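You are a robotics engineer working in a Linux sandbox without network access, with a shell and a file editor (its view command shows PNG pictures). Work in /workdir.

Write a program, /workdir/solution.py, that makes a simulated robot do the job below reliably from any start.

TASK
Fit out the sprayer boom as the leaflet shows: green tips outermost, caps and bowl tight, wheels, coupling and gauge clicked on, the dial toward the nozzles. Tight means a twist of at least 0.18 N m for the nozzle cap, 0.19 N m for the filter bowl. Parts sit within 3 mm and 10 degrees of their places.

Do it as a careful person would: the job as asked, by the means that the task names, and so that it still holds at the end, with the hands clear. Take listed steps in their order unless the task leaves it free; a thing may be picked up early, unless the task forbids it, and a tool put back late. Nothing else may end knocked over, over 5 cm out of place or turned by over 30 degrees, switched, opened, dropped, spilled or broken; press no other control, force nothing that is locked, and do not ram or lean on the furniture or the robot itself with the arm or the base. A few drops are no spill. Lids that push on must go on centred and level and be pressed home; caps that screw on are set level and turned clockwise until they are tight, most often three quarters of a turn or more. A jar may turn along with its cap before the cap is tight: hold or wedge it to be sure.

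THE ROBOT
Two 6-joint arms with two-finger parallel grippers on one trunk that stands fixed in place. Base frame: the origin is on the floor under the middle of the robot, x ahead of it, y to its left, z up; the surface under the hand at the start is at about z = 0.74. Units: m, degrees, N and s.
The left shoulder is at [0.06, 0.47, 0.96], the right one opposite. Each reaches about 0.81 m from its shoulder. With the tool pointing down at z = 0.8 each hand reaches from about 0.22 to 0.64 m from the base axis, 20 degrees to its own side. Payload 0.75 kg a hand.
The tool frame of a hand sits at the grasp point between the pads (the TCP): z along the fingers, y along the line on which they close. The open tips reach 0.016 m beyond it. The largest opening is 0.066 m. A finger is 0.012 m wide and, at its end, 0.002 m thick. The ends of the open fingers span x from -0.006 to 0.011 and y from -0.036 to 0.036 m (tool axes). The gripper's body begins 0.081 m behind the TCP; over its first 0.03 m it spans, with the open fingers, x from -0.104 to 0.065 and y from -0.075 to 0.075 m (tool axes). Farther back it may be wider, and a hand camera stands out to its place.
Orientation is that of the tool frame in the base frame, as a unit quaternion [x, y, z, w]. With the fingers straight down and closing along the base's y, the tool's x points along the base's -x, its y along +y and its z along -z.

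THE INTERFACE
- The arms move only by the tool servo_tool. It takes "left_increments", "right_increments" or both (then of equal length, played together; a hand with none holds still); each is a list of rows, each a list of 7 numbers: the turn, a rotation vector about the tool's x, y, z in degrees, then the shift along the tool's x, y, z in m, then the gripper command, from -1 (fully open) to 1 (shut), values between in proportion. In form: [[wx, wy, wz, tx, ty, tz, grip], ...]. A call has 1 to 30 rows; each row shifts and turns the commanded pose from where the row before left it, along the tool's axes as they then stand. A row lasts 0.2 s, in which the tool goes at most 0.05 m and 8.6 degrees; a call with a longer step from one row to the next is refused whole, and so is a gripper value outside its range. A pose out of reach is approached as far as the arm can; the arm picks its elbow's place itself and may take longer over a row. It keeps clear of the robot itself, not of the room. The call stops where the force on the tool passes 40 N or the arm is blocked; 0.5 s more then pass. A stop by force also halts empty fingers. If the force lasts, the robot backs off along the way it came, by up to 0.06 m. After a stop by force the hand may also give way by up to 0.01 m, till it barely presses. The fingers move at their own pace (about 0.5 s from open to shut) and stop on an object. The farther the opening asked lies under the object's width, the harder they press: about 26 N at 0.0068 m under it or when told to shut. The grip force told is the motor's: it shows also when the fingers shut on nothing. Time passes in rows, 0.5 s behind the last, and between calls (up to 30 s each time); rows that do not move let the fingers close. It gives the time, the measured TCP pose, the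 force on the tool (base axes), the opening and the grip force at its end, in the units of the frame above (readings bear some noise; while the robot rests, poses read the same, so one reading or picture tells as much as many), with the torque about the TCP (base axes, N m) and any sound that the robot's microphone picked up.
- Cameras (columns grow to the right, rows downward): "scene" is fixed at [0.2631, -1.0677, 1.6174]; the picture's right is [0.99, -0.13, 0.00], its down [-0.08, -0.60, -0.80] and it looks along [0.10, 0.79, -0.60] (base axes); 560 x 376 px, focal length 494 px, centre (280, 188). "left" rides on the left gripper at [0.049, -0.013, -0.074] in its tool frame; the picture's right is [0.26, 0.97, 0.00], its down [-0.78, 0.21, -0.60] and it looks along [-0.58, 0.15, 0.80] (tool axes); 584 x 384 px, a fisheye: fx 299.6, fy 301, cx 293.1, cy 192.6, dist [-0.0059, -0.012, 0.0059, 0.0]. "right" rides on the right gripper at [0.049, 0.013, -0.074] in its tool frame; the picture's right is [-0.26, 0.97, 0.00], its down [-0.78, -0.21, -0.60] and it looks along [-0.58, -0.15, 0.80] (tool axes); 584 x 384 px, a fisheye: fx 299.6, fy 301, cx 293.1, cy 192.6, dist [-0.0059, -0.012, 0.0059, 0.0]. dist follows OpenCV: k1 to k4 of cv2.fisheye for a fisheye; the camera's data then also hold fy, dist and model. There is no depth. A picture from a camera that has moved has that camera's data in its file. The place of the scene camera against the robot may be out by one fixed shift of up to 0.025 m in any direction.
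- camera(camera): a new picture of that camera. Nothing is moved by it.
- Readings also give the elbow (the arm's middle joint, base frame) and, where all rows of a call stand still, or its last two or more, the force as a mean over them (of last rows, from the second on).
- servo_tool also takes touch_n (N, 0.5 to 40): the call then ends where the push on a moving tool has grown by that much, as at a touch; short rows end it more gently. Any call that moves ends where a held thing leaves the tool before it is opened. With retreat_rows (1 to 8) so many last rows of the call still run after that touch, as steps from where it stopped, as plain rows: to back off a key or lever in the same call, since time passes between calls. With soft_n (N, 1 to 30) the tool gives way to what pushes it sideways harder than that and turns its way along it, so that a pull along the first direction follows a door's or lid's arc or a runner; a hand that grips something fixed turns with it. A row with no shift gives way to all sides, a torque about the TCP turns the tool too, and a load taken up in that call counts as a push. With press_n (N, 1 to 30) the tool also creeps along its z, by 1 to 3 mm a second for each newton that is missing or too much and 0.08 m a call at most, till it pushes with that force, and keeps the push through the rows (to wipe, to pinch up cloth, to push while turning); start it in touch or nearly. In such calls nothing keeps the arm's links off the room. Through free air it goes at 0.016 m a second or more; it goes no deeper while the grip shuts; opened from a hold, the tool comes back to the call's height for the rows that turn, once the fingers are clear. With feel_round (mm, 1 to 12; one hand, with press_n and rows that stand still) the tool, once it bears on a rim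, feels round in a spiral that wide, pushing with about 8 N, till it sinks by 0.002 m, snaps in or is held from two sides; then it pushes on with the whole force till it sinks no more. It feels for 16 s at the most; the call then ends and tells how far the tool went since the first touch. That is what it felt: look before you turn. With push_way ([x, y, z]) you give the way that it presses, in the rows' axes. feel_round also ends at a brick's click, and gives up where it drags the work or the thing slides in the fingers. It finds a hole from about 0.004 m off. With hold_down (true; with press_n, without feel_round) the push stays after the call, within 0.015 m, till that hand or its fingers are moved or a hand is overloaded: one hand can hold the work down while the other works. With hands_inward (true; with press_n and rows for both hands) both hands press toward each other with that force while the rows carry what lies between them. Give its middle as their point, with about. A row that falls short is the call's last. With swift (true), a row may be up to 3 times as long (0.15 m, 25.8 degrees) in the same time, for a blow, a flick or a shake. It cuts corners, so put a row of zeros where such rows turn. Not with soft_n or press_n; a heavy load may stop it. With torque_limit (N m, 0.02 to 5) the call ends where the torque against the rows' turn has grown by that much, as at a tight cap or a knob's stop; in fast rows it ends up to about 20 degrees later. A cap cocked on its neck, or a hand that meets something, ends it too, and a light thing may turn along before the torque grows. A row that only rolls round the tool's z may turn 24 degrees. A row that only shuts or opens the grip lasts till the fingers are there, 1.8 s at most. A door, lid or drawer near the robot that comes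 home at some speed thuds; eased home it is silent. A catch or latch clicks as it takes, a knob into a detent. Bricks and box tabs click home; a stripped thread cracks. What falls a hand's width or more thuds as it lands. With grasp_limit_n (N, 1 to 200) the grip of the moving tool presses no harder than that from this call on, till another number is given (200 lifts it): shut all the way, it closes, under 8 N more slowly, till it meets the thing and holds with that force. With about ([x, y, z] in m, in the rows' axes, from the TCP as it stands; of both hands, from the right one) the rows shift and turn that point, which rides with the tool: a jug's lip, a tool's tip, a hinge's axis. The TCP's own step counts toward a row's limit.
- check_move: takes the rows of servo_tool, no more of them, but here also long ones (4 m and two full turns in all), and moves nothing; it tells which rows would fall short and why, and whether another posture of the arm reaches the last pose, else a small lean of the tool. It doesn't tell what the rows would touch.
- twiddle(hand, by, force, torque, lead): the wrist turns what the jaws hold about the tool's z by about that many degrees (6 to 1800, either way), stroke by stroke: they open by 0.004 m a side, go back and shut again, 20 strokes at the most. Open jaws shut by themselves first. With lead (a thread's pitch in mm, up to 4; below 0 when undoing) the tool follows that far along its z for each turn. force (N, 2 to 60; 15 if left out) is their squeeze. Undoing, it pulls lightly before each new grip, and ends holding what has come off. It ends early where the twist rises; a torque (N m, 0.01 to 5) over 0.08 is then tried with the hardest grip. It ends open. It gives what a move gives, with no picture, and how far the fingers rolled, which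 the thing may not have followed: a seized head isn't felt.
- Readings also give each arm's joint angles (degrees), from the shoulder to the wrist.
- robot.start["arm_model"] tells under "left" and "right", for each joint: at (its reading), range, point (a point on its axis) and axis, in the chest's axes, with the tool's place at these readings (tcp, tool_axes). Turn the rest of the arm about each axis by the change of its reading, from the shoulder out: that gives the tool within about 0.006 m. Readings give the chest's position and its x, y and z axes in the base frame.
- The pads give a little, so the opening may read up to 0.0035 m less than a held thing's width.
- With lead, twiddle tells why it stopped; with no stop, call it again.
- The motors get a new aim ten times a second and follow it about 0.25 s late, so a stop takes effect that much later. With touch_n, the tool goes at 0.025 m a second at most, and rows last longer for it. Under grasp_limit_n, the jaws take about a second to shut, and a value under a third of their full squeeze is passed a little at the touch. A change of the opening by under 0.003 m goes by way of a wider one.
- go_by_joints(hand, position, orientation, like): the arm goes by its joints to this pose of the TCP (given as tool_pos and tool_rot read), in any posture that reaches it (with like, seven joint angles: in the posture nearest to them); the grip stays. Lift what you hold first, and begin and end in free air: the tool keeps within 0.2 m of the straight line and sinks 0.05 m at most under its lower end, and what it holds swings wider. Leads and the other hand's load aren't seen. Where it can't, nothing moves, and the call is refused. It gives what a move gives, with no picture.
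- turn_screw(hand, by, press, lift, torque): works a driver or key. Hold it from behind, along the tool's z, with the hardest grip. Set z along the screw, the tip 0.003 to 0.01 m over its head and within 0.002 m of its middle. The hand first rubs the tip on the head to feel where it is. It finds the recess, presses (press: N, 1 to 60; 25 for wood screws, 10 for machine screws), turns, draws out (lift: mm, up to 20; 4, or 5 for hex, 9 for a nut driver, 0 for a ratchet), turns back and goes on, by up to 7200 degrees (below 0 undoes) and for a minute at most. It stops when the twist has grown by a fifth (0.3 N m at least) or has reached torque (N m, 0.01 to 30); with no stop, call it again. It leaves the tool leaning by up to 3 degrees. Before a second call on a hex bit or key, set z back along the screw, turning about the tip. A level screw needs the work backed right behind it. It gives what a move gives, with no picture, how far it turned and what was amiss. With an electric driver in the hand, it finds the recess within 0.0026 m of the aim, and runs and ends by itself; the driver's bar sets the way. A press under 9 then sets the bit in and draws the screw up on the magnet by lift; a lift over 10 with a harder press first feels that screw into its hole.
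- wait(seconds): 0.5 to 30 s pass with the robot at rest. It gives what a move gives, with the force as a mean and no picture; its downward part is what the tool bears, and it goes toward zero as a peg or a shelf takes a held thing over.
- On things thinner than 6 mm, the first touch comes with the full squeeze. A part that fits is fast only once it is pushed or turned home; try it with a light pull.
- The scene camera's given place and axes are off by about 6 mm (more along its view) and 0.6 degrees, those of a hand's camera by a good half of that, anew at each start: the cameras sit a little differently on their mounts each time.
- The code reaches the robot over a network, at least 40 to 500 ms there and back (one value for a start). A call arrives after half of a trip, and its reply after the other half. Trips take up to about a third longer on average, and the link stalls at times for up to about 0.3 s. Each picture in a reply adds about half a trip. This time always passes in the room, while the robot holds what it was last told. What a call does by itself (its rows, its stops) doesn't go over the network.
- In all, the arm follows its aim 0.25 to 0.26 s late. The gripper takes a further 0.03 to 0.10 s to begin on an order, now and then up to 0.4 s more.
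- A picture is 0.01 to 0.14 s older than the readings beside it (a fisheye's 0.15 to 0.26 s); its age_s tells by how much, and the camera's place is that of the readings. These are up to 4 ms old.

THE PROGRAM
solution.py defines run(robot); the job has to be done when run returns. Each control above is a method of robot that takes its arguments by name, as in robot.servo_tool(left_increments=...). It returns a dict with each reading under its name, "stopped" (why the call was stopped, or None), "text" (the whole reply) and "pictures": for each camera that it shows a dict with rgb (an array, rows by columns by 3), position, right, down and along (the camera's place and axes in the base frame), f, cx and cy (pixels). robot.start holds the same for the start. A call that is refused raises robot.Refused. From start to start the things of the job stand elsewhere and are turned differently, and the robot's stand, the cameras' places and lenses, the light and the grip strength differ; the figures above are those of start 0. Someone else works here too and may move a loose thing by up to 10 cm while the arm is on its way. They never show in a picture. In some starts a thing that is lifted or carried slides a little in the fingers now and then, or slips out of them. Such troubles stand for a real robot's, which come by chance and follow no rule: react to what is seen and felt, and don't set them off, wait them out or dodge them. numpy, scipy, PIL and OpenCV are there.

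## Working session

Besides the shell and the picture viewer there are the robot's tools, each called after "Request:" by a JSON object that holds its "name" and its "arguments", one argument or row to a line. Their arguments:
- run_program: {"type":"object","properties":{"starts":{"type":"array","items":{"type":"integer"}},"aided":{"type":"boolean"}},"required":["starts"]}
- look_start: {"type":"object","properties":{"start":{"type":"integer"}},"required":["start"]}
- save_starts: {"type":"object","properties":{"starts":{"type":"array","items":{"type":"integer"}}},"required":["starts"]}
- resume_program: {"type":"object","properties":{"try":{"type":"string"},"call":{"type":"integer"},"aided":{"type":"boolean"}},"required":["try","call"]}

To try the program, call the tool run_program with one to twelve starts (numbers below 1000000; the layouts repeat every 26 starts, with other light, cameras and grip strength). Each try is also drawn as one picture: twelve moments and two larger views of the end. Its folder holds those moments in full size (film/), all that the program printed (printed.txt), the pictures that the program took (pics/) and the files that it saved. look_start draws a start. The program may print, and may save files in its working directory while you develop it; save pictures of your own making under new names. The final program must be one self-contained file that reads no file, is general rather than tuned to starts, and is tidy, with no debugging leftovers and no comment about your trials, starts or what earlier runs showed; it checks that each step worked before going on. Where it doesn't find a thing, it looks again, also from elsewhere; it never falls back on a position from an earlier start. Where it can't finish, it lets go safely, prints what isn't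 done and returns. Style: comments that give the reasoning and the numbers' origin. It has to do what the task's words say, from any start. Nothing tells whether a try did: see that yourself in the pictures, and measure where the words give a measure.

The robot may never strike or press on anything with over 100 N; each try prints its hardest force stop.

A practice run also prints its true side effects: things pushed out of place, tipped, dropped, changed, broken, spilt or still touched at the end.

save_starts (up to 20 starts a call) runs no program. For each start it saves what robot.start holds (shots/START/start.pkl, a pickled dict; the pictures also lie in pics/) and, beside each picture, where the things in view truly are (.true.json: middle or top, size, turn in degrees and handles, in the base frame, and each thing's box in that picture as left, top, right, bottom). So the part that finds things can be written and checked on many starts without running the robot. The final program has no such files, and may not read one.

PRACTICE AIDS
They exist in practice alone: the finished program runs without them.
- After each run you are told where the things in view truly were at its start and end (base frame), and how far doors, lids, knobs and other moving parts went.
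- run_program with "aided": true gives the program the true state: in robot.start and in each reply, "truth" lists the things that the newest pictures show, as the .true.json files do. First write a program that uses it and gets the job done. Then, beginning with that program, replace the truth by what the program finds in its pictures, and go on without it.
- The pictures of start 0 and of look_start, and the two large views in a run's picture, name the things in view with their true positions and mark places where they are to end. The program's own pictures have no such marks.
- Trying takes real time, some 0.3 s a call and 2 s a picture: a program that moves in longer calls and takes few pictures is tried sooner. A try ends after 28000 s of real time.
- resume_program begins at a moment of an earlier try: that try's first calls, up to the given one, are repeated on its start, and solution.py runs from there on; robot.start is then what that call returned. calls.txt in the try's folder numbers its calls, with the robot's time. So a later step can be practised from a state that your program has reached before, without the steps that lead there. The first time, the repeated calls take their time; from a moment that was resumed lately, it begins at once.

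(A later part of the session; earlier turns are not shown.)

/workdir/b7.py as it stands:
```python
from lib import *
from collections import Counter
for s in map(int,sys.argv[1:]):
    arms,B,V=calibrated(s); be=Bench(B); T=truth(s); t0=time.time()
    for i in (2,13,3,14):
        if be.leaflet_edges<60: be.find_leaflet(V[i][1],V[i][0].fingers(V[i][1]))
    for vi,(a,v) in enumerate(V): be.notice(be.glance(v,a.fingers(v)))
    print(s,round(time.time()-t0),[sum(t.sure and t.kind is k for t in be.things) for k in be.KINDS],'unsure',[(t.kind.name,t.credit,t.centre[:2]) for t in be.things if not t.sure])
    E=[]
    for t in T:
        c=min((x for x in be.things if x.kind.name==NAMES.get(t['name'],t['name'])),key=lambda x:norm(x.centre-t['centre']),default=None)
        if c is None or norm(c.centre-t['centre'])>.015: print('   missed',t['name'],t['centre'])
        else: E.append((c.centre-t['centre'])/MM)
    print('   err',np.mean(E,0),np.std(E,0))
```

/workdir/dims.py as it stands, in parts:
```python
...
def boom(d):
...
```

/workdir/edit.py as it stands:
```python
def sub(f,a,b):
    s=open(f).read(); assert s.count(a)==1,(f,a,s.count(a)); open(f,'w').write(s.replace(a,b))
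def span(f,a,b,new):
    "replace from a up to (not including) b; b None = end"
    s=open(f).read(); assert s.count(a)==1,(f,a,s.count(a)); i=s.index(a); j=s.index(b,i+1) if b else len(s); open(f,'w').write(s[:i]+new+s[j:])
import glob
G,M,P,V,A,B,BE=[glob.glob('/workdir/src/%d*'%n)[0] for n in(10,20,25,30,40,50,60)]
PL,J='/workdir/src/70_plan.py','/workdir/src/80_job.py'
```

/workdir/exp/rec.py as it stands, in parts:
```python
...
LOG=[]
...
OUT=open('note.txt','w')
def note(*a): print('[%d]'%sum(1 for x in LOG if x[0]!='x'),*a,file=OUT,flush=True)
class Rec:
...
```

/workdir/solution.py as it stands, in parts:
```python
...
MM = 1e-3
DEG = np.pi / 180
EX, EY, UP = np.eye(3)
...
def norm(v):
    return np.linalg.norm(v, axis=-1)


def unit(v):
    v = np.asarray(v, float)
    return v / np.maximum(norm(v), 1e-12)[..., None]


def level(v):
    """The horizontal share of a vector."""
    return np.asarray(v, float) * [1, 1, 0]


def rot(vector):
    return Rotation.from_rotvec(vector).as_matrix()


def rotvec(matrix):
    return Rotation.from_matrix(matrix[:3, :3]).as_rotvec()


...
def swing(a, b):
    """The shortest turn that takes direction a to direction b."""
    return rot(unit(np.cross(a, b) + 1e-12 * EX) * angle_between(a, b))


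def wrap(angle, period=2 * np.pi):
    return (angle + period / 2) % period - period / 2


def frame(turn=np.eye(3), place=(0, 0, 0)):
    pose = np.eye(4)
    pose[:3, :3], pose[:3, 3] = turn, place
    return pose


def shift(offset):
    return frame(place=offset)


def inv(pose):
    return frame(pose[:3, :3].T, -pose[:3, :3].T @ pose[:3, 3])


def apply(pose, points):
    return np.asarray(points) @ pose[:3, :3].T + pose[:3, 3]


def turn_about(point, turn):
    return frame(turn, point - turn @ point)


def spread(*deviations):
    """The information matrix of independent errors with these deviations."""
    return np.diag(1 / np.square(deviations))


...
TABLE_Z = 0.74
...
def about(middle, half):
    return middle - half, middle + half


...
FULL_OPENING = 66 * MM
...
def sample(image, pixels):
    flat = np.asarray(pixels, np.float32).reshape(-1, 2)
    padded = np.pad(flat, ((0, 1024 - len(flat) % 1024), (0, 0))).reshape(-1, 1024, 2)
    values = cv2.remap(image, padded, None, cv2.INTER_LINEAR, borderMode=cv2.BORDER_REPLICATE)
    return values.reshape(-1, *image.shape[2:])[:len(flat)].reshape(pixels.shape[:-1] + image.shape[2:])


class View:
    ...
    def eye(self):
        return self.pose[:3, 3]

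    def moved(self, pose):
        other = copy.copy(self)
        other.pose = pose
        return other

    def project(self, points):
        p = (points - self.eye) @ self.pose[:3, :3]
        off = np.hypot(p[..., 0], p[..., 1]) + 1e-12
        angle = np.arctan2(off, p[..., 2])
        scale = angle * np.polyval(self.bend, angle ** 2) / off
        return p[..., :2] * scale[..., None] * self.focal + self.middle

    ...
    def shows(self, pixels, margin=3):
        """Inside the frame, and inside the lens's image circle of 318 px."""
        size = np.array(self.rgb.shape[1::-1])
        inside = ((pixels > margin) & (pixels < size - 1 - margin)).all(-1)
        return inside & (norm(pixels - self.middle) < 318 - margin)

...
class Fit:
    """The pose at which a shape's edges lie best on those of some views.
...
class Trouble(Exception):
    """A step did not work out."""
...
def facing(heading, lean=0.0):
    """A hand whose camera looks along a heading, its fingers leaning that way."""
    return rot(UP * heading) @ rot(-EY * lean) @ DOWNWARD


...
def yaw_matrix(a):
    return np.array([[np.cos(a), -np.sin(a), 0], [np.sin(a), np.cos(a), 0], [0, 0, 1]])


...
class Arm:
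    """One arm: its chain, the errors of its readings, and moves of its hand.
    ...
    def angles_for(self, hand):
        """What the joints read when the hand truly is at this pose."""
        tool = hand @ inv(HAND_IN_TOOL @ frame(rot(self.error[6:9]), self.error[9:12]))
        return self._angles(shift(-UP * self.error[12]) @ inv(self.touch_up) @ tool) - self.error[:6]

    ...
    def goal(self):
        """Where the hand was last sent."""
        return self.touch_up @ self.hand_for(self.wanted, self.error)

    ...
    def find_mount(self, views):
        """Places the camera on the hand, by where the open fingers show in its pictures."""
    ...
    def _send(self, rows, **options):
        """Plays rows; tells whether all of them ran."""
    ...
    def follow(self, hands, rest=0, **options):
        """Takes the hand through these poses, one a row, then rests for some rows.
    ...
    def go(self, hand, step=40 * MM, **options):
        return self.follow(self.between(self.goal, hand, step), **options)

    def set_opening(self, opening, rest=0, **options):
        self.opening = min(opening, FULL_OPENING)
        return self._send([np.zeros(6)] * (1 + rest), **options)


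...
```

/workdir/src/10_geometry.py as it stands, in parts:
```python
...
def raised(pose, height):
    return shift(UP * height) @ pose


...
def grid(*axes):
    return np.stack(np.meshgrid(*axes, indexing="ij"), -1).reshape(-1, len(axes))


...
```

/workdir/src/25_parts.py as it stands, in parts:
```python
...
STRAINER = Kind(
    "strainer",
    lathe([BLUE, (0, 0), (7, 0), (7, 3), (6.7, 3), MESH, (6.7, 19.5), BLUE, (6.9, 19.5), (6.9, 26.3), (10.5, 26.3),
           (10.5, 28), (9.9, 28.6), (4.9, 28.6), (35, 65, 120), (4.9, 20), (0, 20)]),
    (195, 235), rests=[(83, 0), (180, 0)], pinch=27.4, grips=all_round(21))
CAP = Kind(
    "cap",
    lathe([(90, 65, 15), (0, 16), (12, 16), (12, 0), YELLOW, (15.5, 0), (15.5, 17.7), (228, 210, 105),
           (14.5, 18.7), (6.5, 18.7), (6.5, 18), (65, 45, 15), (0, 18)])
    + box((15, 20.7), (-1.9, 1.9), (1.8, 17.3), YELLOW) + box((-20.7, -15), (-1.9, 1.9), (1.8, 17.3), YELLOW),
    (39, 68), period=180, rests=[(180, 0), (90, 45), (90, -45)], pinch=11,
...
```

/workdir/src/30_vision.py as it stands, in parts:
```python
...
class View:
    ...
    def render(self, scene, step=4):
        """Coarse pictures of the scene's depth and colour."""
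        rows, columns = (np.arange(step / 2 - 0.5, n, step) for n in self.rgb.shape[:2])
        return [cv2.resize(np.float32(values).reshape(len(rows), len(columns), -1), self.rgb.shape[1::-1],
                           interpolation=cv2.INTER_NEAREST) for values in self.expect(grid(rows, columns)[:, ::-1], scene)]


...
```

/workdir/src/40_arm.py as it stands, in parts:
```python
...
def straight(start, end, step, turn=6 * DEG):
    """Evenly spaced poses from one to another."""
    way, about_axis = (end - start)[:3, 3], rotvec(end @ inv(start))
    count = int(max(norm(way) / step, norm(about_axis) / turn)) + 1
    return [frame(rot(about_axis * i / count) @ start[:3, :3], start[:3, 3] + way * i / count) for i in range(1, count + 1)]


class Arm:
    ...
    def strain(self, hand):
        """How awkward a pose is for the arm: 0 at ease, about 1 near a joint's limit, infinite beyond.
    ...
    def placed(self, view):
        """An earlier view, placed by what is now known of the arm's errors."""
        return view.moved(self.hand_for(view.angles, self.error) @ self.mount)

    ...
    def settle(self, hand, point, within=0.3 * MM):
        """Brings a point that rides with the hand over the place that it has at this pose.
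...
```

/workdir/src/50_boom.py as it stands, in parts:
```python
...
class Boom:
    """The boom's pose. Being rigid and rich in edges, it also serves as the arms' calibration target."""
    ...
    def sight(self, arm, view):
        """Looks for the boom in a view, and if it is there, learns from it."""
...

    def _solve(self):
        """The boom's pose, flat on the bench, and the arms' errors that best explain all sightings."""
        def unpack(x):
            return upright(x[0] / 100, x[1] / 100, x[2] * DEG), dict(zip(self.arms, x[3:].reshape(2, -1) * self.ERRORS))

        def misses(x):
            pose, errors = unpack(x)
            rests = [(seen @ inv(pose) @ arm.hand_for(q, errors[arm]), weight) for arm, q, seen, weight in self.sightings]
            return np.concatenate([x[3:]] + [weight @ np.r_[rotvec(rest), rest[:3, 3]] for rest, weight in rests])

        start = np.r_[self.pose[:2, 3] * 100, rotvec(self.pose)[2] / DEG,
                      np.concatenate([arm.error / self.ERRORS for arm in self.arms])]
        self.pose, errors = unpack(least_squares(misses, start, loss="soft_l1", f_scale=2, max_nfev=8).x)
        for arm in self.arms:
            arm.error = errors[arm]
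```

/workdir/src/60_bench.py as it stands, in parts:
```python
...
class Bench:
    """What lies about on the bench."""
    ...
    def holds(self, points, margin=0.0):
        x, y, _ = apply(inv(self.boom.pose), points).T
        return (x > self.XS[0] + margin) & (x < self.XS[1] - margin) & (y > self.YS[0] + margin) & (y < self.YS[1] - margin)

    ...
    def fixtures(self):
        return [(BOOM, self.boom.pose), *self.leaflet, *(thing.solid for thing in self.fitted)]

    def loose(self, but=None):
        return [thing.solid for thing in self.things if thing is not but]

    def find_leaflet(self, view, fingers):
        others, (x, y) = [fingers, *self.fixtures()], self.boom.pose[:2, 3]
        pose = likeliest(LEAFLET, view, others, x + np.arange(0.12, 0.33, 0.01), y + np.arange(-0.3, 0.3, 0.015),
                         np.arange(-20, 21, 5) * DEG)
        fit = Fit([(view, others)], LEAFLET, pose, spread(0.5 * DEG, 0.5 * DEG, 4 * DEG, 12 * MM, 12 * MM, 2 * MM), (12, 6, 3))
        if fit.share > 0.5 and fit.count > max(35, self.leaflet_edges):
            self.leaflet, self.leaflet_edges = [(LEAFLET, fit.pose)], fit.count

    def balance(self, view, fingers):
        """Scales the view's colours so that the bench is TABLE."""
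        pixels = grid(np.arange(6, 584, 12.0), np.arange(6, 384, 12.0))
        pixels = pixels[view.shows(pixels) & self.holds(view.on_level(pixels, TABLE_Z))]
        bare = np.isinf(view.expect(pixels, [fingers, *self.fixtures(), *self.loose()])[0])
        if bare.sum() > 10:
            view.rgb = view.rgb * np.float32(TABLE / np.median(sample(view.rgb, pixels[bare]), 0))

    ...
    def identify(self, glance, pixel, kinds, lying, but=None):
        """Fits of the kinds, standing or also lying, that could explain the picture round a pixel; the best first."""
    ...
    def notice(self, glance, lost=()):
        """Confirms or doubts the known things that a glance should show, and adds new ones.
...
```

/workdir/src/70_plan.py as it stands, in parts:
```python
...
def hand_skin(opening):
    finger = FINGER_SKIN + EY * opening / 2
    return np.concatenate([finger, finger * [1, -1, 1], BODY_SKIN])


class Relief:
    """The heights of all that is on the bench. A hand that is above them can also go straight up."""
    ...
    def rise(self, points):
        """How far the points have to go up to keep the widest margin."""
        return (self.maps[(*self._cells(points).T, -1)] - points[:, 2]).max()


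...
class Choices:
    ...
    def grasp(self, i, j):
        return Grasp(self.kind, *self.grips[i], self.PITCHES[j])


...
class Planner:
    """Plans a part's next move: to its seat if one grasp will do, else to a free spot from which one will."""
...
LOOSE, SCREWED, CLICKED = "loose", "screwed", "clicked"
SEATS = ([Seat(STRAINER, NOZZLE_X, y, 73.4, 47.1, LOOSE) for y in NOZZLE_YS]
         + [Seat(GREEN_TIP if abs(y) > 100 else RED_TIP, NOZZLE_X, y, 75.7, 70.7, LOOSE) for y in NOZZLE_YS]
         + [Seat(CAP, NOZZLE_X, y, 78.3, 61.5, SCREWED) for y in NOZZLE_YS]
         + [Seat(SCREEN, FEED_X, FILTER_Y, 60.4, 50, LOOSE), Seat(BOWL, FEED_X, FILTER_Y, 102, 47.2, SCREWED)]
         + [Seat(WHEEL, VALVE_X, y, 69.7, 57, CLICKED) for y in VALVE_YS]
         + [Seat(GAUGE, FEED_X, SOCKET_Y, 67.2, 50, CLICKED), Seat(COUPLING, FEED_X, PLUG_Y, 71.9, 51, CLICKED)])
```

```bash
cd /workdir
cat > src/75_crew.py <<'E'


# ---------------------------------------------------------------- moving about and looking round

class Crew:
    """Both arms at the bench. One works at a time, while the other waits at its side."""

    CRUISE = TABLE_Z + 90 * MM      # above the tallest loose thing, wherever it may have been put
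    LOOKOUT = TABLE_Z + 215 * MM

    def __init__(self, robot):
        self.arms = [Arm(robot, "left"), Arm(robot, "right")]
        self.boom = Boom(self.arms)
        self.bench = Bench(self.boom)
        self.away = list(self.arms)     # the arms that are not parked
        self.outlooks = []

    def travel(self, arm, goal, load=np.zeros((0, 3)), rest=2):
        """Straight up, across by the joints and straight down. load: points of what the hand holds."""
        for other in [other for other in self.away if other is not arm]:
            self.park(other)
        self.away = [arm]
        self._fly(arm, goal, load, rest)

    def park(self, arm):
        self._fly(arm, frame(facing(0), (0.28, 1.2 * arm.shoulder[1], 1.0)), np.zeros((0, 3)), 0)
        self.away = [other for other in self.away if other is not arm]

    def _fly(self, arm, goal, load, rest):
        start = arm.goal
        first, last = arm.angles_for(start), arm.angles_for(goal)
        count = int(max(norm((goal - start)[:3, 3]) / 0.03, abs(last - first).max() / (6 * DEG))) + 1
        shares = (1 - np.cos(np.linspace(0, np.pi, count + 1))) / 2
        path = [arm.touch_up @ arm.hand_for(first + share * (last - first), arm.error) for share in shares]
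        if self.boom.pose is not None:
            relief, points = Relief(self.bench.fixtures() + self.bench.loose()), np.r_[hand_skin(arm.opening), load]
            far = norm(level((goal - start)[:3, 3])) > 0.05
            needs = [hand[2, 3] + max(relief.rise(here) + 14 * MM, far * self.CRUISE - here[:, 2].min())
                     for hand in path for here in [apply(hand, points)]]
            if any(need > hand[2, 3] for need, hand in zip(needs, path)):
                path = [raised(hand, max(0, max(needs) - hand[2, 3])) for hand in path]
                path = straight(start, path[0], 20 * MM) + path + straight(path[-1], goal, 20 * MM)
        if not arm.follow(path, rest):
            raise Trouble(f"the {arm.side} arm was stopped on its way")

    def outlook(self, arm, place, heading, lean=0.0):
        """A hand pose at this place, leaning outward as far as its reach asks; None if it is too far."""
        outward = unit(np.cross(place - arm.shoulder, UP))
        for extra in np.arange(0, 30, 4) * DEG:
            hand = frame(rot(outward * extra) @ facing(heading, lean), place)
            if arm.strain(hand) < 0.6:
                return hand
        return None

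    def calibrate(self):
        """Each arm looks at the boom in varied postures, which shows the errors of its readings."""
        views = []
        for arm in self.arms:
            side, mine, found = np.sign(arm.shoulder[1]), [], 0
            # x, y toward the arm's own side, height over the bench, heading toward that side, lean
            for x, y, z, heading, lean in ((0.27, 0.1, 0.26, 0, 0), (0.36, 0.0, 0.2, -50, 20), (0.42, 0.2, 0.19, -70, 0),
                                           (0.5, 0.15, 0.18, -120, 0), (0.46, 0.1, 0.26, 0, 0), (0.42, 0.05, 0.17, -20, 20),
                                           (0.33, 0.1, 0.19, 20, 0), (0.4, 0.12, 0.15, -45, 10), (0.3, 0.25, 0.26, -20, 0),
                                           (0.3, -0.05, 0.24, -20, 10), (0.45, 0.3, 0.24, -90, 0)):
                hand = self.outlook(arm, np.array([x, side * y, TABLE_Z + z]), side * heading * DEG, lean * DEG)
                if hand is not None and found < 8:
                    self.travel(arm, hand)
                    mine.append(arm.look())
                    if len(mine) == 3:
                        arm.find_mount(mine)
                    for view in mine[-1:] if len(mine) > 3 else mine * (len(mine) == 3):
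                        found += self.boom.sight(arm, view)
            if found < 4:
                raise Trouble(f"the {arm.side} camera does not find the boom")
            views += [(arm, view) for view in mine]
            note('cal', arm.side, found, len(mine), arm.error[:9] / DEG, arm.error[9:] / MM, arm.mount[:3, 3] / MM)  #D
        views = [(view, arm.fingers(view)) for arm, view in views for view in [arm.placed(view)]]
        for view, fingers in views:
            if self.bench.leaflet_edges < 60 and view.shows(view.project(apply(self.boom.pose, 0.22 * EX))):
                self.bench.find_leaflet(view, fingers)
        return [self.bench.glance(view, fingers) for view, fingers in views]

    def chances(self, view, depth):
        """For each spot of the bench, the chance that a view reveals a thing there."""
        pixels, way = view.project(self.spots), self.spots - view.eye
        seen = view.shows(pixels, 15) & (sample(cv2.erode(np.minimum(depth, 9), np.ones((9, 9))), pixels) > norm(way))
        return (seen * np.interp(norm(way), (0.35, Bench.SIGHT), (0.6, 0))
                * np.interp(np.arccos(-unit(way)[:, 2]) / DEG, (12, 25, 50, 65), (0.2, 1, 1, 0.4)))    # glare, or hidden

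    def plan_outlooks(self, sample_view):
        for arm in self.arms:
            for x, y, heading in grid((0.27, 0.37, 0.47, 0.56), np.arange(-0.6, 0.61, 0.12), np.arange(-135, 136, 45) * DEG):
                hand = self.outlook(arm, np.array([x, y, self.LOOKOUT]), heading)
                if hand is not None:
                    view = sample_view.moved(hand @ arm.mount)
                    depth = view.render([arm.fingers(view), *self.bench.fixtures()], 8)[0]
                    self.outlooks.append((arm, hand, self.chances(view, depth)))

    def search(self, unseen, done, lost=(), looks_left=14):
        """Looks from wherever most of the likely spots come into sight, until done() holds."""
        fresh = np.ones(len(self.outlooks))
        for _ in range(looks_left):
            if done():
                break
            effort = [0.6 + norm((hand - arm.goal)[:3, 3]) + 0.4 * (arm not in self.away) for arm, hand, _ in self.outlooks]
            best = np.argmax(fresh * [chances @ unseen for _, _, chances in self.outlooks] / effort)
            (arm, hand, chances), fresh[best] = self.outlooks[best], 0
            arm.opening = FULL_OPENING
            self.travel(arm, hand)
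            self.bench.notice(self.glance(arm), lost)
            unseen *= 1 - chances
            note('  search', arm.side, hand[:2, 3], unseen.mean().round(2), [sum(t.sure and t.kind is k for t in self.bench.things) for k in Bench.KINDS])  #D
        return done()

    def glance(self, arm):
        view = arm.look()
        return self.bench.glance(view, arm.fingers(view))

    def stock(self, kind):
        return [thing for thing in self.bench.things if thing.kind is kind and thing.sure]

    def survey(self):
        """Finds the boom, the parts and what else stands about."""
        glances = self.calibrate()
        self.spots = apply(self.boom.pose, grid(np.arange(-0.21, 0.27, 0.015), np.arange(-0.57, 0.58, 0.015), [22 * MM]))
        self.plan_outlooks(glances[0].view)
        unseen = np.ones(len(self.spots))
        for glance in glances:
            self.bench.notice(glance)
            unseen *= 1 - self.chances(glance.view, glance.depth)
        kinds = [seat.kind for seat in SEATS]
        self.search(unseen, lambda: all(len(self.stock(kind)) >= kinds.count(kind) for kind in kinds))
E
cat > src/80_job.py <<'E'


# ---------------------------------------------------------------- handling a part

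class Hold:
    """A part in a hand."""

    def __init__(self, crew, arm, thing, grasp):
        self.crew, self.arm, self.thing, self.kind, self.grasp = crew, arm, thing, thing.kind, grasp
        self.in_hand = inv(arm.hand) @ thing.pose

    @property
    def pose(self):
        return self.arm.hand @ self.in_hand

    def hand_for(self, pose):
        return pose @ inv(self.in_hand)

    def look(self, boom=False):
        """Measures how the part sits between the fingers; at the boom, also where the hand is."""
        arm, bench = self.arm, self.crew.bench
        view = arm.look()
        bench.balance(view, arm.fingers(view))
        if boom:
            view = self.crew.boom.touch_up(arm, view, [(self.kind.shape, self.pose)], bench.fixtures()[1:])
        hand = arm.hand
        # The pads centre the part and square it up; it can only slide between them, pivot in the pinch and roll.
        pinch, axis = apply(self.in_hand, UP * self.kind.pinch), self.in_hand[:3, 2]
        squared = shift(-EY * pinch[1]) @ turn_about(pinch, swing(axis, axis * [1, 0, 1])) @ self.in_hand
        to_pinch = np.kron(np.eye(2), hand[:3, :3].T)
        to_pinch[3:, :3] = np.cross(np.eye(3), pinch - apply(squared, self.kind.shape.centre)).T @ hand[:3, :3].T
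        to_pinch[:3, :3] = np.array([np.cross(EY, squared[:3, 2]), EY, squared[:3, 2]]) @ hand[:3, :3].T
        belief = to_pinch.T @ spread(2 * DEG, 4 * DEG, 6 * DEG, 1.5 * MM, 0.5 * MM, 1.5 * MM) @ to_pinch
        fit = Fit([(view, [arm.fingers(view), *bench.fixtures()])], self.kind.shape, hand @ squared, belief, (12, 6, 3))
        new = inv(hand) @ fit.pose
        note('    held', round(fit.share, 2), 'w', arm.width / MM, 'pinch', apply(new, UP * self.kind.pinch) / MM, 'dfoot', (new - self.in_hand)[:3, 3] / MM, 'drot', rotvec(new @ inv(self.in_hand)) / DEG, 'on boom', (inv(bench.boom.pose) @ fit.pose)[:3, 3] / MM, fit.pose[:2, 2] / DEG)  #D
        LOG.append(('x', view.pose, [(self.kind.name, fit.pose)], hand, arm.width))  #D
        self.in_hand = new
        return fit


class Job(Crew):

    def hover(self, arm, hand, load=np.zeros((0, 3))):
        relief = Relief(self.bench.fixtures() + self.bench.loose())
        points = apply(hand, np.r_[hand_skin(arm.opening), hand_skin(0), load])
        self.travel(arm, raised(hand, relief.rise(points) + 15 * MM), load)

    def inspect(self, arm, thing):
        glance = self.glance(arm)
        fits = self.bench.identify(glance, glance.view.project(thing.centre), [thing.kind], True, thing)
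        note('    inspect', [(round(f.merit * 1e6), round(f.share, 2), round(f.likeness, 2), round(np.arccos(f.pose[2, 2]) / DEG)) for f in fits])  #D
        if not fits:
            self.bench.things.remove(thing)
            self.bench.notice(glance)
            raise Trouble(f"the {thing.kind.name} is no longer where it was")
        note('    moved', (fits[0].pose - thing.pose)[:3, 3] / MM)  #D
        thing.pose = fits[0].pose
        LOG.append(('x', glance.view.pose, [(thing.kind.name, thing.pose)], arm.hand, arm.width))  #D

    def pick(self, thing, seat):
        move, direct = Planner(self.arms, self.bench, thing, seat).best()
        arm = move.arm
        note('  pick', thing.kind.name, thing.centre, arm.side, 'direct' if direct else 'relay', round(move.cost, 1), 'pitch', move.grasp.pitch / DEG)  #D
        arm.opening = FULL_OPENING
        self.hover(arm, thing.pose @ move.grasp.pose)
        before = thing.pose
        self.inspect(arm, thing)
        spin = rotvec(inv(before) @ thing.pose)[2]
        thing.pose = thing.pose @ frame(yaw_matrix(wrap(spin, thing.kind.period or 1e-6) - spin))
        hand = thing.pose @ move.grasp.pose
        arm.opening = move.grasp.opening
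        above = raised(hand, thing.kind.height - thing.kind.pinch + 12 * MM)
        arm.go(above, 5 * MM)
        arm.settle(above, np.zeros(3), 0.7 * MM)
        arm.go(raised(arm.hand, hand[2, 3] - arm.hand[2, 3]), 4 * MM)
        arm.settle(hand, np.zeros(3), 0.6 * MM)
        hold = Hold(self, arm, thing, move.grasp)
        arm.set_opening(0, grasp_limit_n=30)
        note('    shut', arm.width / MM, arm.reply[arm.side + '_grip_force'], 'pinch', apply(hold.in_hand, UP * thing.kind.pinch) / MM)  #D
        self.bench.things.remove(thing)
        arm.go(raised(arm.hand, 25 * MM), 6 * MM, rest=1)
        hold.look()
        return hold, move.end, direct

    def set_down(self, hold, pose):
        arm = hold.arm
        self.travel(arm, raised(hold.hand_for(pose), 15 * MM), apply(hold.in_hand, hold.kind.shape.points))
        hold.look()
        arm.go(raised(hold.hand_for(pose), 4 * MM), 4 * MM)
        arm.go(raised(arm.hand, pose[2, 3] - hold.pose[2, 3] - 1 * MM), 2 * MM)
        note('    down', (hold.pose - pose)[:3, 3] / MM, hold.pose[:2, 2] / DEG)  #D
        arm.set_opening(hold.grasp.opening)
        arm.go(raised(arm.hand, 30 * MM), 6 * MM)
        hold.thing.pose = pose
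        self.bench.things.append(hold.thing)

    def align(self, hold, pose):
        arm = hold.arm
        arm.go(hold.hand_for(pose), 4 * MM)
        arm.settle(hold.hand_for(pose), hold.in_hand[:3, 3])
E
python3 - <<'E'
from edit import *
sub(B,'    def _solve(','''    def touch_up(self, arm, view, held, fitted):
        """Corrects where the hand is taken to be by a sight of the boom; gives the view so placed."""
        fit = self.fit(view, [arm.fingers(view), *held, *fitted], self.pose, (8, 4, 3))
        if fit is None:
            raise Trouble("the boom is not where it should show")
        note('    boom', round(fit.share, 2), round(fit.count), (self.pose @ inv(fit.pose) @ arm.hand - arm.hand)[:3, 3] / MM, rotvec(self.pose @ inv(fit.pose)) / DEG)  #D
        arm.touch_up = self.pose @ inv(fit.pose) @ arm.touch_up
        return view.moved(arm.hand @ arm.mount)

    def _solve(''')
sub('exp/rec.py',"def note(*a): print('[%d]'%sum(1 for x in LOG if x[0]!='x'),*a,file=OUT,flush=True)","def note(*a): print('[%d]'%sum(1 for x in LOG if x[0]!='x'),*[str(round(x,2) if isinstance(x,float) else x).replace('np.float64','').replace('np.float32','') for x in a],file=OUT,flush=True)")
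E
cat > exp/e4.py <<'E'
def main(robot):
    job=Job(robot); job.survey(); note('surveyed',time.process_time(),job.boom.pose[:2,3])
    for i in (1,5,9,12,13,14,16,17):
      seat=SEATS[i]; note('SEAT',seat.name)
      for attempt in range(2):
        try:
            if not job.stock(seat.kind): job.search(np.ones(len(job.spots)),lambda:job.stock(seat.kind),[seat.kind],6)
            th=min(job.stock(seat.kind),key=lambda t:Planner(job.arms,job.bench,t,seat).direct.cost)
            for k in range(3):
                hold,end,direct=job.pick(th,seat); arm=hold.arm
                if direct: break
                job.set_down(hold,end)
        except Trouble as e: note('TROUBLE',e); continue
        def state(tag): note('    '+tag,'foot',(hold.pose-end)[:3,3]/MM,'goal',(arm.goal@hold.in_hand-end)[:3,3]/MM,'F',arm.reply[arm.side+'_contact_force'],'Tz',np.dot(arm.reply[arm.side+'_wrist_torque'],arm.tool[:3,2]),arm.reply[arm.side+'_wrist_torque'][2],'lag',(arm.wanted-arm.angles)[5]/DEG,'w',arm.width/MM)
        job.travel(arm,raised(hold.hand_for(end),seat.depth+12*MM),apply(hold.in_hand,th.kind.shape.points)); hold.look(True)
        for off in ((0,0),(0,0),(1,0),(-1,0),(0,1),(0,-1)):
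            tgt=shift(np.r_[off,0]*.9*MM)@raised(end,seat.depth+3.5*MM)
            arm.go(hold.hand_for(tgt),4*MM,rest=1); hold.look(True)
            arm.settle(hold.hand_for(tgt),hold.in_hand[:3,3]); state('over')
            top=arm.hand; h=(hold.pose-end)[2,3]; ok=True
            for z in ([seat.depth-3*MM,seat.depth-7*MM]+([16*MM] if seat.depth>.03 else [])):
                arm.go(raised(top,z-h),2*MM if z>seat.depth-8*MM else 5*MM,free=False); state('in')
                ok=(hold.pose-end)[2,3]<seat.depth-3.3*MM
                if z<seat.depth-5*MM and not ok: break
            if ok: break
            hold.look(True); arm.go(raised(top,8*MM),3*MM)
        for z in (5,0,-5)+((-10,-15,-20,-25) if seat.joint==CLICKED else ()):
            if z*MM<(arm.goal@hold.in_hand-end)[2,3] and not (th.kind is STRAINER and z<0):
                arm.go(raised(top,z*MM-h),2*MM,free=False); state('down')
                if 'click' in arm.reply['text']: break
        arm._send([np.zeros(6)]); hold.look(True); here=hold.pose
        if seat.joint==CLICKED:
            g=arm.hand; arm.go(raised(g,7*MM),3*MM,free=False); state('pull'); arm.go(g,3*MM,free=False)
        if seat.joint==SCREWED:
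            c=end[:3,3]; base=arm.goal; tight=False
            for stroke in range(10):
                for a in ((20,) if stroke==0 else (20,20,20)):
                    g=arm.goal; g=raised(g,arm.hand[2,3]-4*MM-g[2,3])
                    arm.follow([turn_about(c,yaw_matrix(-x*DEG))@g for x in np.arange(5,a+1,5)],free=False,grasp_limit_n=12); state('turn')
                hold.look(True); here=hold.pose
                if abs((arm.wanted-arm.angles)[5])>1*DEG:
                    if tight: break
                    tight=True
                g=arm.hand; arm.go(g,free=False); arm.set_opening(hold.grasp.opening+(12*MM if th.kind is CAP else 0))
                arm.follow([turn_about(c,yaw_matrix(x*DEG))@raised(g,2*MM) for x in np.arange(0,61,7.5)]); g=turn_about(c,yaw_matrix(60*DEG))@g; arm.go(g); arm.settle(g,np.zeros(3),.6*MM)
                hold.in_hand=inv(arm.hand)@here; arm.set_opening(0,grasp_limit_n=12); state('regrip')
        arm.go(arm.hand,free=False); arm.set_opening(hold.grasp.opening+8*MM); arm.go(raised(arm.hand,25*MM),6*MM); arm.set_opening(1,rest=1)
        g=job.glance(arm); v=job.boom.touch_up(arm,g.view,[],job.bench.fixtures()[1:]+[(th.kind.shape,end)])
        f=Fit([(v,[arm.fingers(v),*job.bench.fixtures()])],th.kind.shape,frame(here[:3,:3],end[:3,3]),spread(*[3*DEG]*3,.5*MM,.5*MM,4*MM),(12,6,3))
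        note('    RESULT',f.share,(f.pose-end)[:3,3]/MM,rotvec(f.pose@inv(end))/DEG); LOG.append(('x',v.pose,[(th.kind.name,f.pose)],arm.hand,arm.width))
        th.pose=f.pose; job.bench.fitted.append(th); break
    job.park(arm)
E
cat > build.sh <<'E'
#!/bin/bash
# build.sh exp/eN.py -> dev build; build.sh final -> clean build
cd /workdir
if [ "$1" = final ]; then cat src/*.py | grep -v '#D$' > solution.py; else cat src/*.py exp/rec.py $1 > solution.py; fi
python3 -m py_compile solution.py && wc -l solution.py
E
chmod +x build.sh; ./build.sh exp/e4.py
```

```text
1568 solution.py
```

Request:
{"name": "run_program", "arguments": {
  "starts": [8,2,25],
  "aided": true
}}

```text
start 8: the program ran to its end; ended at 298 s after 125 calls; force stops 5, the hardest at 56 N; side effects: none; picture: runs/008_start8/film.png
truly, at the start (base frame, m): nozzle strainer middle [0.692, 0.309, 0.754], turned -150.0 degrees; green spray tip middle [0.62, 0.155, 0.751], turned 157.0 degrees; nozzle strainer middle [0.489, 0.223, 0.754], turned 1.0 degrees; red spray tip middle [0.481, 0.489, 0.751], turned -100.0 degrees; nozzle strainer middle [0.299, 0.099, 0.754], turned -72.0 degrees; red spray tip middle [0.632, 0.252, 0.751], turned 177.0 degrees; nozzle strainer middle [0.36, 0.25, 0.754], turned -130.0 degrees; green spray tip middle [0.311, 0.355, 0.751], turned 107.0 degrees; filter screen middle [0.518, -0.424, 0.766], turned 114.0 degrees; nozzle cap middle [0.652, 0.481, 0.749], turned 90.0 degrees; nozzle cap middle [0.309, 0.166, 0.749], turned -163.0 degrees; nozzle cap middle [0.612, 0.096, 0.749], turned -32.0 degrees; nozzle cap middle [0.338, 0.034, 0.749], turned -68.0 degrees; filter bowl middle [0.475, -0.252, 0.77], turned 144.0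 degrees; valve wheel middle [0.286, -0.189, 0.75], turned 70.0 degrees; valve wheel middle [0.637, -0.32, 0.75], turned -175.0 degrees
truly, at the end (base frame, m): nozzle strainer middle [0.692, 0.309, 0.754], turned -150.0 degrees; green spray tip middle [0.62, 0.155, 0.751], turned 157.0 degrees; red spray tip middle [0.488, 0.5, 0.751], turned -102.0 degrees; nozzle strainer middle [0.299, 0.099, 0.754], turned -72.0 degrees; red spray tip middle [0.632, 0.252, 0.751], turned 177.0 degrees; green spray tip middle [0.311, 0.355, 0.751], turned 107.0 degrees; filter screen middle [0.518, -0.424, 0.766], turned 114.0 degrees; nozzle cap middle [0.652, 0.481, 0.749], turned 90.0 degrees; nozzle cap middle [0.309, 0.166, 0.749], turned -163.0 degrees; nozzle cap middle [0.612, 0.096, 0.749], turned -32.0 degrees; filter bowl middle [0.475, -0.252, 0.77], turned 144.0 degrees; valve wheel middle [0.286, -0.189, 0.75], turned 70.0 degrees; valve wheel middle [0.637, -0.32, 0.75], turned -175.0 degrees; pressure gauge middle [0.323, -0.049, 0.778], turned -6.0 degrees; hose coupling middle [0.376, -0.233, 0.763], turned -41.0 degrees; tip block middle [0.45, 0.345, 0.747], turned -90.0 degrees
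ob.travel(arm,raised(hold.hand_for(end),seat.depth+12*MM),apply(hold.in_hand,th.kind.shape.points)); hold.look(True)
    ~~~~~~~~~~^^^^^^^^^^^^^^^^^^^^^^^^^^^^^^^^^^^^^^^^^^^^^^^^^^^^^^^^^^^^^^^^^^^^^^^^^^^^^^^^^^^^^^^^^^
  File "solution.py", line 1284, in travel
    self._fly(arm, goal, load, rest)
    ~~~~~~~~~^^^^^^^^^^^^^^^^^^^^^^^
  File "solution.py", line 1305, in _fly
    raise Trouble(f"the {arm.side} arm was stopped on its way")
<run_path>.Trouble: the left arm was stopped on its way

start 2: the program ran to its end; ended at 208 s after 92 calls; force stops 6, the hardest at 53 N; side effects: none; picture: runs/008_start2/film.png
truly, at the start (base frame, m): nozzle strainer middle [0.314, 0.146, 0.754], turned -139.0 degrees; green spray tip middle [0.402, 0.034, 0.761], turned -51.0 degrees; nozzle strainer middle [0.414, 0.536, 0.754], turned -22.0 degrees; red spray tip middle [0.281, 0.421, 0.751], turned 166.0 degrees; nozzle strainer middle [0.729, 0.316, 0.754], turned -96.0 degrees; red spray tip middle [0.369, 0.47, 0.751], turned 87.0 degrees; nozzle strainer middle [0.657, 0.142, 0.754], turned -173.0 degrees; green spray tip middle [0.366, 0.276, 0.751], turned 64.0 degrees; filter screen middle [0.314, -0.033, 0.766], turned -17.0 degrees; nozzle cap middle [0.38, 0.337, 0.749], turned -142.0 degrees; nozzle cap middle [0.312, 0.059, 0.749], turned 60.0 degrees; nozzle cap middle [0.478, 0.488, 0.749], turned 27.0 degrees; nozzle cap middle [0.308, 0.292, 0.749], turned -8.0 degrees; filter bowl middle [0.354, -0.265, 0.77], turned 26.0 degrees; valve wheel middle [0.657, -0.068, 0.75], turned 2.0 degrees; valve wheel middle [0.479, -0.218, 0.75], turned -119.0 degrees
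truly, at the end (base frame, m): nozzle strainer middle [0.435, 0.07, 0.802], turned -115.0 degrees; green spray tip middle [0.402, 0.034, 0.761], turned -51.0 degrees; nozzle strainer middle [0.414, 0.536, 0.754], turned -22.0 degrees; red spray tip middle [0.281, 0.421, 0.751], turned 166.0 degrees; nozzle strainer middle [0.729, 0.316, 0.754], turned -96.0 degrees; red spray tip middle [0.369, 0.47, 0.751], turned 87.0 degrees; nozzle strainer middle [0.657, 0.142, 0.754], turned -173.0 degrees; green spray tip middle [0.366, 0.276, 0.751], turned 64.0 degrees; filter screen middle [0.314, -0.033, 0.766], turned -17.0 degrees; nozzle cap middle [0.38, 0.337, 0.749], turned -142.0 degrees; nozzle cap middle [0.312, 0.059, 0.749], turned 60.0 degrees; nozzle cap middle [0.478, 0.488, 0.749], turned 27.0 degrees; nozzle cap middle [0.308, 0.292, 0.749], turned -8.0 degrees; filter bowl middle [0.354, -0.265, 0.77], turned 26.0 degrees; valve wheel middle [0.657, -0.068, 0.75], turned 2.0 degrees; valve wheel middle [0.479, -0.218, 0.75], turned -119.0 degrees
ob.travel(arm,raised(hold.hand_for(end),seat.depth+12*MM),apply(hold.in_hand,th.kind.shape.points)); hold.look(True)
    ~~~~~~~~~~^^^^^^^^^^^^^^^^^^^^^^^^^^^^^^^^^^^^^^^^^^^^^^^^^^^^^^^^^^^^^^^^^^^^^^^^^^^^^^^^^^^^^^^^^^
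  File "solution.py", line 1284, in travel
    self._fly(arm, goal, load, rest)
    ~~~~~~~~~^^^^^^^^^^^^^^^^^^^^^^^
  File "solution.py", line 1305, in _fly
    raise Trouble(f"the {arm.side} arm was stopped on its way")
<run_path>.Trouble: the left arm was stopped on its way

start 25: the program ran to its end; ended at 376 s after 130 calls; force stops 0; side effects: none; picture: runs/008_start25/film.png
truly, at the start (base frame, m): nozzle strainer middle [0.611, 0.2, 0.754], turned 38.0 degrees; green spray tip middle [0.553, 0.208, 0.751], turned -159.0 degrees; nozzle strainer middle [0.525, 0.076, 0.754], turned 50.0 degrees; red spray tip middle [0.547, 0.294, 0.751], turned -81.0 degrees; nozzle strainer middle [0.452, 0.308, 0.754], turned -96.0 degrees; red spray tip middle [0.437, 0.045, 0.761], turned 170.0 degrees; nozzle strainer middle [0.547, 0.156, 0.754], turned -25.0 degrees; filter screen middle [0.382, -0.342, 0.766], turned -73.0 degrees; nozzle cap middle [0.269, 0.32, 0.749], turned -99.0 degrees; nozzle cap middle [0.561, 0.358, 0.749], turned -153.0 degrees; nozzle cap middle [0.312, 0.059, 0.749], turned 137.0 degrees; nozzle cap middle [0.334, 0.5, 0.749], turned -130.0 degrees; filter bowl middle [0.424, -0.187, 0.77], turned -3.0 degrees; valve wheel middle [0.314, -0.012, 0.75], turned 119.0 degrees; valve wheel middle [0.287, -0.167, 0.75], turned 145.0 degrees; pressure gauge middle [0.592, -0.248, 0.778], turned -106.0 degrees
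truly, at the end (base frame, m): nozzle strainer middle [0.611, 0.2, 0.754], turned 38.0 degrees; green spray tip middle [0.553, 0.208, 0.751], turned -159.0 degrees; nozzle strainer middle [0.525, 0.076, 0.754], turned 50.0 degrees; red spray tip middle [0.547, 0.294, 0.751], turned -81.0 degrees; nozzle strainer middle [0.452, 0.308, 0.754], turned -96.0 degrees; red spray tip middle [0.437, 0.045, 0.761], turned 170.0 degrees; nozzle strainer middle [0.385, 0.12, 0.802], turned -11.0 degrees; green spray tip middle [0.437, 0.088, 0.761], turned -23.0 degrees; filter screen middle [0.382, -0.342, 0.766], turned -73.0 degrees; nozzle cap middle [0.269, 0.32, 0.749], turned -99.0 degrees; nozzle cap middle [0.561, 0.358, 0.749], turned -153.0 degrees; nozzle cap middle [0.312, 0.059, 0.749], turned 137.0 degrees; nozzle cap middle [0.334, 0.5, 0.749], turned -130.0 degrees; filter bowl middle [0.424, -0.187, 0.77], turned -3.0 degrees; valve wheel middle [0.314, -0.012, 0.75], turned 119.0 degrees; valve wheel middle [0.287, -0.167, 0.75], turned 145.0 degrees
le "solution.py", line 1513, in run
    try: main(Rec(robot))
         ~~~~^^^^^^^^^^^^
  File "solution.py", line 1542, in main
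    hold.look(True); arm.go(raised(top,8*MM),3*MM)
    ~~~~~~~~~^^^^^^
  File "solution.py", line 1418, in look
    view = self.crew.boom.touch_up(arm, view, [(self.kind.shape, self.pose)], bench.fixtures()[1:])
  File "solution.py", line 828, in touch_up
    raise Trouble("the boom is not where it should show")
<run_path>.Trouble: the boom is not where it should show
```

```bash
cd /workdir; cut -c1-230 runs/008_start2/note.txt | grep -v '^  File\|^    \|^Trace'
```

```text
[17] cal left 8 8 [ 0.    0.25 -0.11  2.09  1.48 -2.81  0.25  0.02 -0.67] [ 0.37  1.29  0.05 -0.59] [ 47.42 -11.47 -89.88]
[34] cal right 8 8 [ 0.62  0.38 -0.43 -1.53  1.5  -1.64 -0.24  0.03 -0.41] [-0.44  0.64 -0.46 -0.25] [ 46.57  12.17 -94.54]
[36]   search right [ 0.47 -0.36] 0.38 [2, 1, 3, 2, 2, 3, 1, 1, 2, 1, 1]
[39]   search left [0.47 0.36] 0.3 [2, 1, 3, 2, 2, 4, 1, 1, 2, 1, 1]
[41]   search left [0.47 0.36] 0.26 [np.int64(2), np.int64(1), np.int64(3), np.int64(2), np.int64(2), np.int64(4), np.int64(1), np.int64(1), np.int64(2), np.int64(1), np.int64(1)]
[43]   search left [0.56 0.36] 0.23 [2, 1, 4, 2, 2, 4, 1, 1, 2, 1, 1]
[43] surveyed 51.55 [0.47 0.02]
[43] SEAT strainer at 50 mm along the boom
[43]   pick strainer [0.31 0.15 0.75] left direct 0.7 pitch 12.0
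[45]     inspect [(130, (0.49), (0.77), 0)]
[45]     moved [ 0.37 -0.96 -0.34]
[46]       settle [-2.46 -1.22 -0.29] [-0.07  0.24 -0.35]
[47]       settle [ 2.05 -0.28  1.78] [ 0.1  -0.81 -0.36]
[48]       settle [-0.12 -1.03  1.64] [ 0.02 -0.1  -0.24]
[49]       settle [-0.11  0.58  2.29] [ 0.37 -0.   -0.42]
[50]       settle [ 0.17  1.84 -0.73] [ 0.52 -0.25 -0.02]
[51]       settle [ 0.25 -1.96 -0.18] [-0.51 -0.26 -0.38]
[52]       settle [-0.33  0.06  0.21] [ 0.17 -0.08 -0.4 ]
[53]     shut 19.9 22.2 pinch [ 0.19  0.24 -4.75]
[55]     held 0.55 w 19.9 pinch [-0.33 -0.07 -3.75] dfoot [-1.01 -0.66  1.1 ] drot [ 0.68 -1.04 -0.23] on boom [-155.33  124.78   24.47] [-1.63 -0.18]
[57]     boom 0.63 307 [-0.27  0.27 -0.06] [ 0.3  -0.81 -0.  ]
[57]     held 0.47 w 19.9 pinch [-0.36 -0.1  -3.69] dfoot [ 0.47 -0.13 -0.04] drot [ 0.21  1.06 -0.07] on boom [-39.    48.65  81.49] [0.11 0.79]
[59]     boom 0.63 294 [-0.18 -0.25 -0.22] [-0.07  0.06  0.06]
[59]     held 0.46 w 19.9 pinch [-0.41 -0.06 -3.55] dfoot [-0.1   0.16  0.15] drot [-0.26 -0.1   0.04] on boom [-35.81  51.84  76.83] [ 0.12 -0.37]
[59]       settle [-1.19 -1.84  0.07] [-0.37 -0.12 -0.08]
[60]       settle [0.01 2.45 0.53] [ 0.3  -0.56 -0.06]
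[61]       settle [-0.56  0.07 -0.17] [-0.27 -0.48  0.01]
[62]       settle [-0.13 -0.04 -0.04] [-0.11 -0.79 -0.01]
[62]     over foot [ 0.13  0.04 29.84] goal [ 0.13  0.04 29.84] F [-2.8, 3.0, 0.7] Tz -0.02 0.01 lag 0.0 w 19.9
[63]     in foot [-1.1   1.38 19.53] goal [ 0.13  0.04 23.3 ] F [2.7, -4.3, 0.3] Tz 0.08 -0.08 lag 0.12 w 19.9
[64]     in foot [-1.11  1.28 16.6 ] goal [ 0.13  0.04 19.3 ] F [2.0, -2.3, 1.6] Tz 0.05 -0.05 lag 0.01 w 19.9
[65]     down foot [-0.5   1.39  5.25] goal [0.13 0.04 5.  ] F [0.8, -1.1, 3.0] Tz 0.08 -0.07 lag 0.34 w 19.9
[66]     down foot [-0.66  0.77  2.74] goal [0.13 0.04 0.  ] F [0.3, -1.5, 6.3] Tz 0.05 -0.04 lag 0.25 w 19.9
[68]     boom 0.63 259 [0.74 0.45 0.75] [ 0.    0.36 -0.01]
[68]     held 0.5 w 19.9 pinch [-0.28  0.07 -3.55] dfoot [-1.91  0.08  0.35] drot [ 0.18 -4.32  0.45] on boom [-35.52  53.19  50.26] [-1.21 -3.97]
[73]     boom 0.65 407 [-0.21 -0.27 -0.87] [ 0.06 -0.19 -0.01]
[73]     RESULT 0.66 [ 0.04 -0.49  1.96] [ 0.83 -1.47 -0.47]
[73] SEAT red tip at 50 mm along the boom
[73]   pick red tip [0.36 0.47 0.75] left direct 0.3 pitch 0.0
[75]     inspect [(160, (0.61), (0.89), 119), (154, (0.65), (0.81), 180), (130, (0.5), (0.88), 115), (123, (0.47), (0.92), 0), (96, (0.38), (0.92), 38), (95, (0.38), (0.91), 35)]
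[75]     moved [-5.07 -5.42 13.2 ]
[76]    ! stopped in row 13 (left hand): the force on the tool passed its limit at 53 N (the readings are from after the stop); the commanded pose is now the measured one
[76]       settle [-10.58   3.15 -28.83] [-32.18  41.37   3.04]
[77]    ! stopped in row 4 (left hand): the force on the tool passed its limit at 51 N (the readings are from after the stop); the commanded pose is now the measured one
[77]       settle [-17.67   0.01 -47.45] [-28.52  36.12   2.67]
[78]    ! left hand out of reach, approached as far as the arm can: row 4 (row 4: joint 2, 5 at its end (1 is at the shoulder); short by 0.014 m and 3.0 degrees) | stopped in row 4 (left hand): the force on the tool passed its lim
[78]       settle [-25.49  -5.59 -65.25] [-24.11  31.46   2.  ]
[79]    ! left hand out of reach, approached as far as the arm can: row 2 (row 2: joint 5 at its end (1 is at the shoulder); short by 0.005 m and 3.0 degrees)
[79]       settle [-29.33 -10.04 -72.96] [-21.13  29.77   0.97]
[80]    ! left hand out of reach, approached as far as the arm can: row 1 (row 1: joint 5 at its end (1 is at the shoulder); short by 0.008 m and 4.0 degrees)
[80]       settle [-30.48  -9.86 -73.17] [-20.96  29.66   0.33]
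[81]    ! left hand out of reach, approached as far as the arm can: row 1 (row 1: joint 5 at its end (1 is at the shoulder); short by 0.008 m and 4.0 degrees) | stopped in row 2 (left hand): the force on the tool passed its limit 
[82]    ! stopped in row 7 (left hand): the force on the tool passed its limit at 40 N (the readings are from after the stop); the commanded pose is now the measured one
[82]       settle [-35.1   -9.2  -89.58] [-21.92  30.08   0.9 ]
[83]    ! left hand out of reach, approached as far as the arm can: row 1 (row 1: joint 5 at its end (1 is at the shoulder); short by 0.013 m and 4.0 degrees)
[83]       settle [-35.48  -9.09 -90.43] [-21.71  30.41   0.76]
[84]    ! left hand out of reach, approached as far as the arm can: row 1 (row 1: joint 5 at its end (1 is at the shoulder); short by 0.011 m and 4.0 degrees)
[84]       settle [-35.38  -9.09 -90.43] [-21.71  30.41   0.76]
[85]    ! left hand out of reach, approached as far as the arm can: row 1 (row 1: joint 5 at its end (1 is at the shoulder); short by 0.012 m and 4.0 degrees)
[85]       settle [-35.37  -9.22 -90.42] [-21.65  30.53   0.84]
[86]    ! left hand out of reach, approached as far as the arm can: row 1 (row 1: joint 5 at its end (1 is at the shoulder); short by 0.011 m and 4.0 degrees)
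[86]       settle [-35.39  -9.17 -90.43] [-21.64  30.42   0.67]
[87]    ! left hand out of reach, approached as far as the arm can: row 1 (row 1: joint 5 at its end (1 is at the shoulder); short by 0.011 m and 4.0 degrees)
[88]     shut 0.0 15.9 pinch [-84.09  30.01  41.47]
[89]    ! left hand out of reach, approached as far as the arm can: row 1 (row 1: joint 5 at its end (1 is at the shoulder); short by 0.01 m and 0.0 degrees)
[90]     held 0.0 w 0.0 pinch [-84.09   0.    41.47] dfoot [  0.06 -28.2    0.09] drot [-5.4  -0.    4.01] on boom [-89.75 423.68  18.58] [40.48 30.41]
[91]    ! left hand out of reach, approached as far as the arm can: row 1 (row 1: joint 5 at its end (1 is at the shoulder); short by 0.019 m and 0.0 degrees)
[92]    ! stopped in row 4 (left hand): the force on the tool passed its limit at 40 N (the readings are from after the stop); the commanded pose is now the measured one
[92] Traceback (most recent call last):
<run_path>.Trouble: the left arm was stopped on its way

[92] real 192 cpu 59
```

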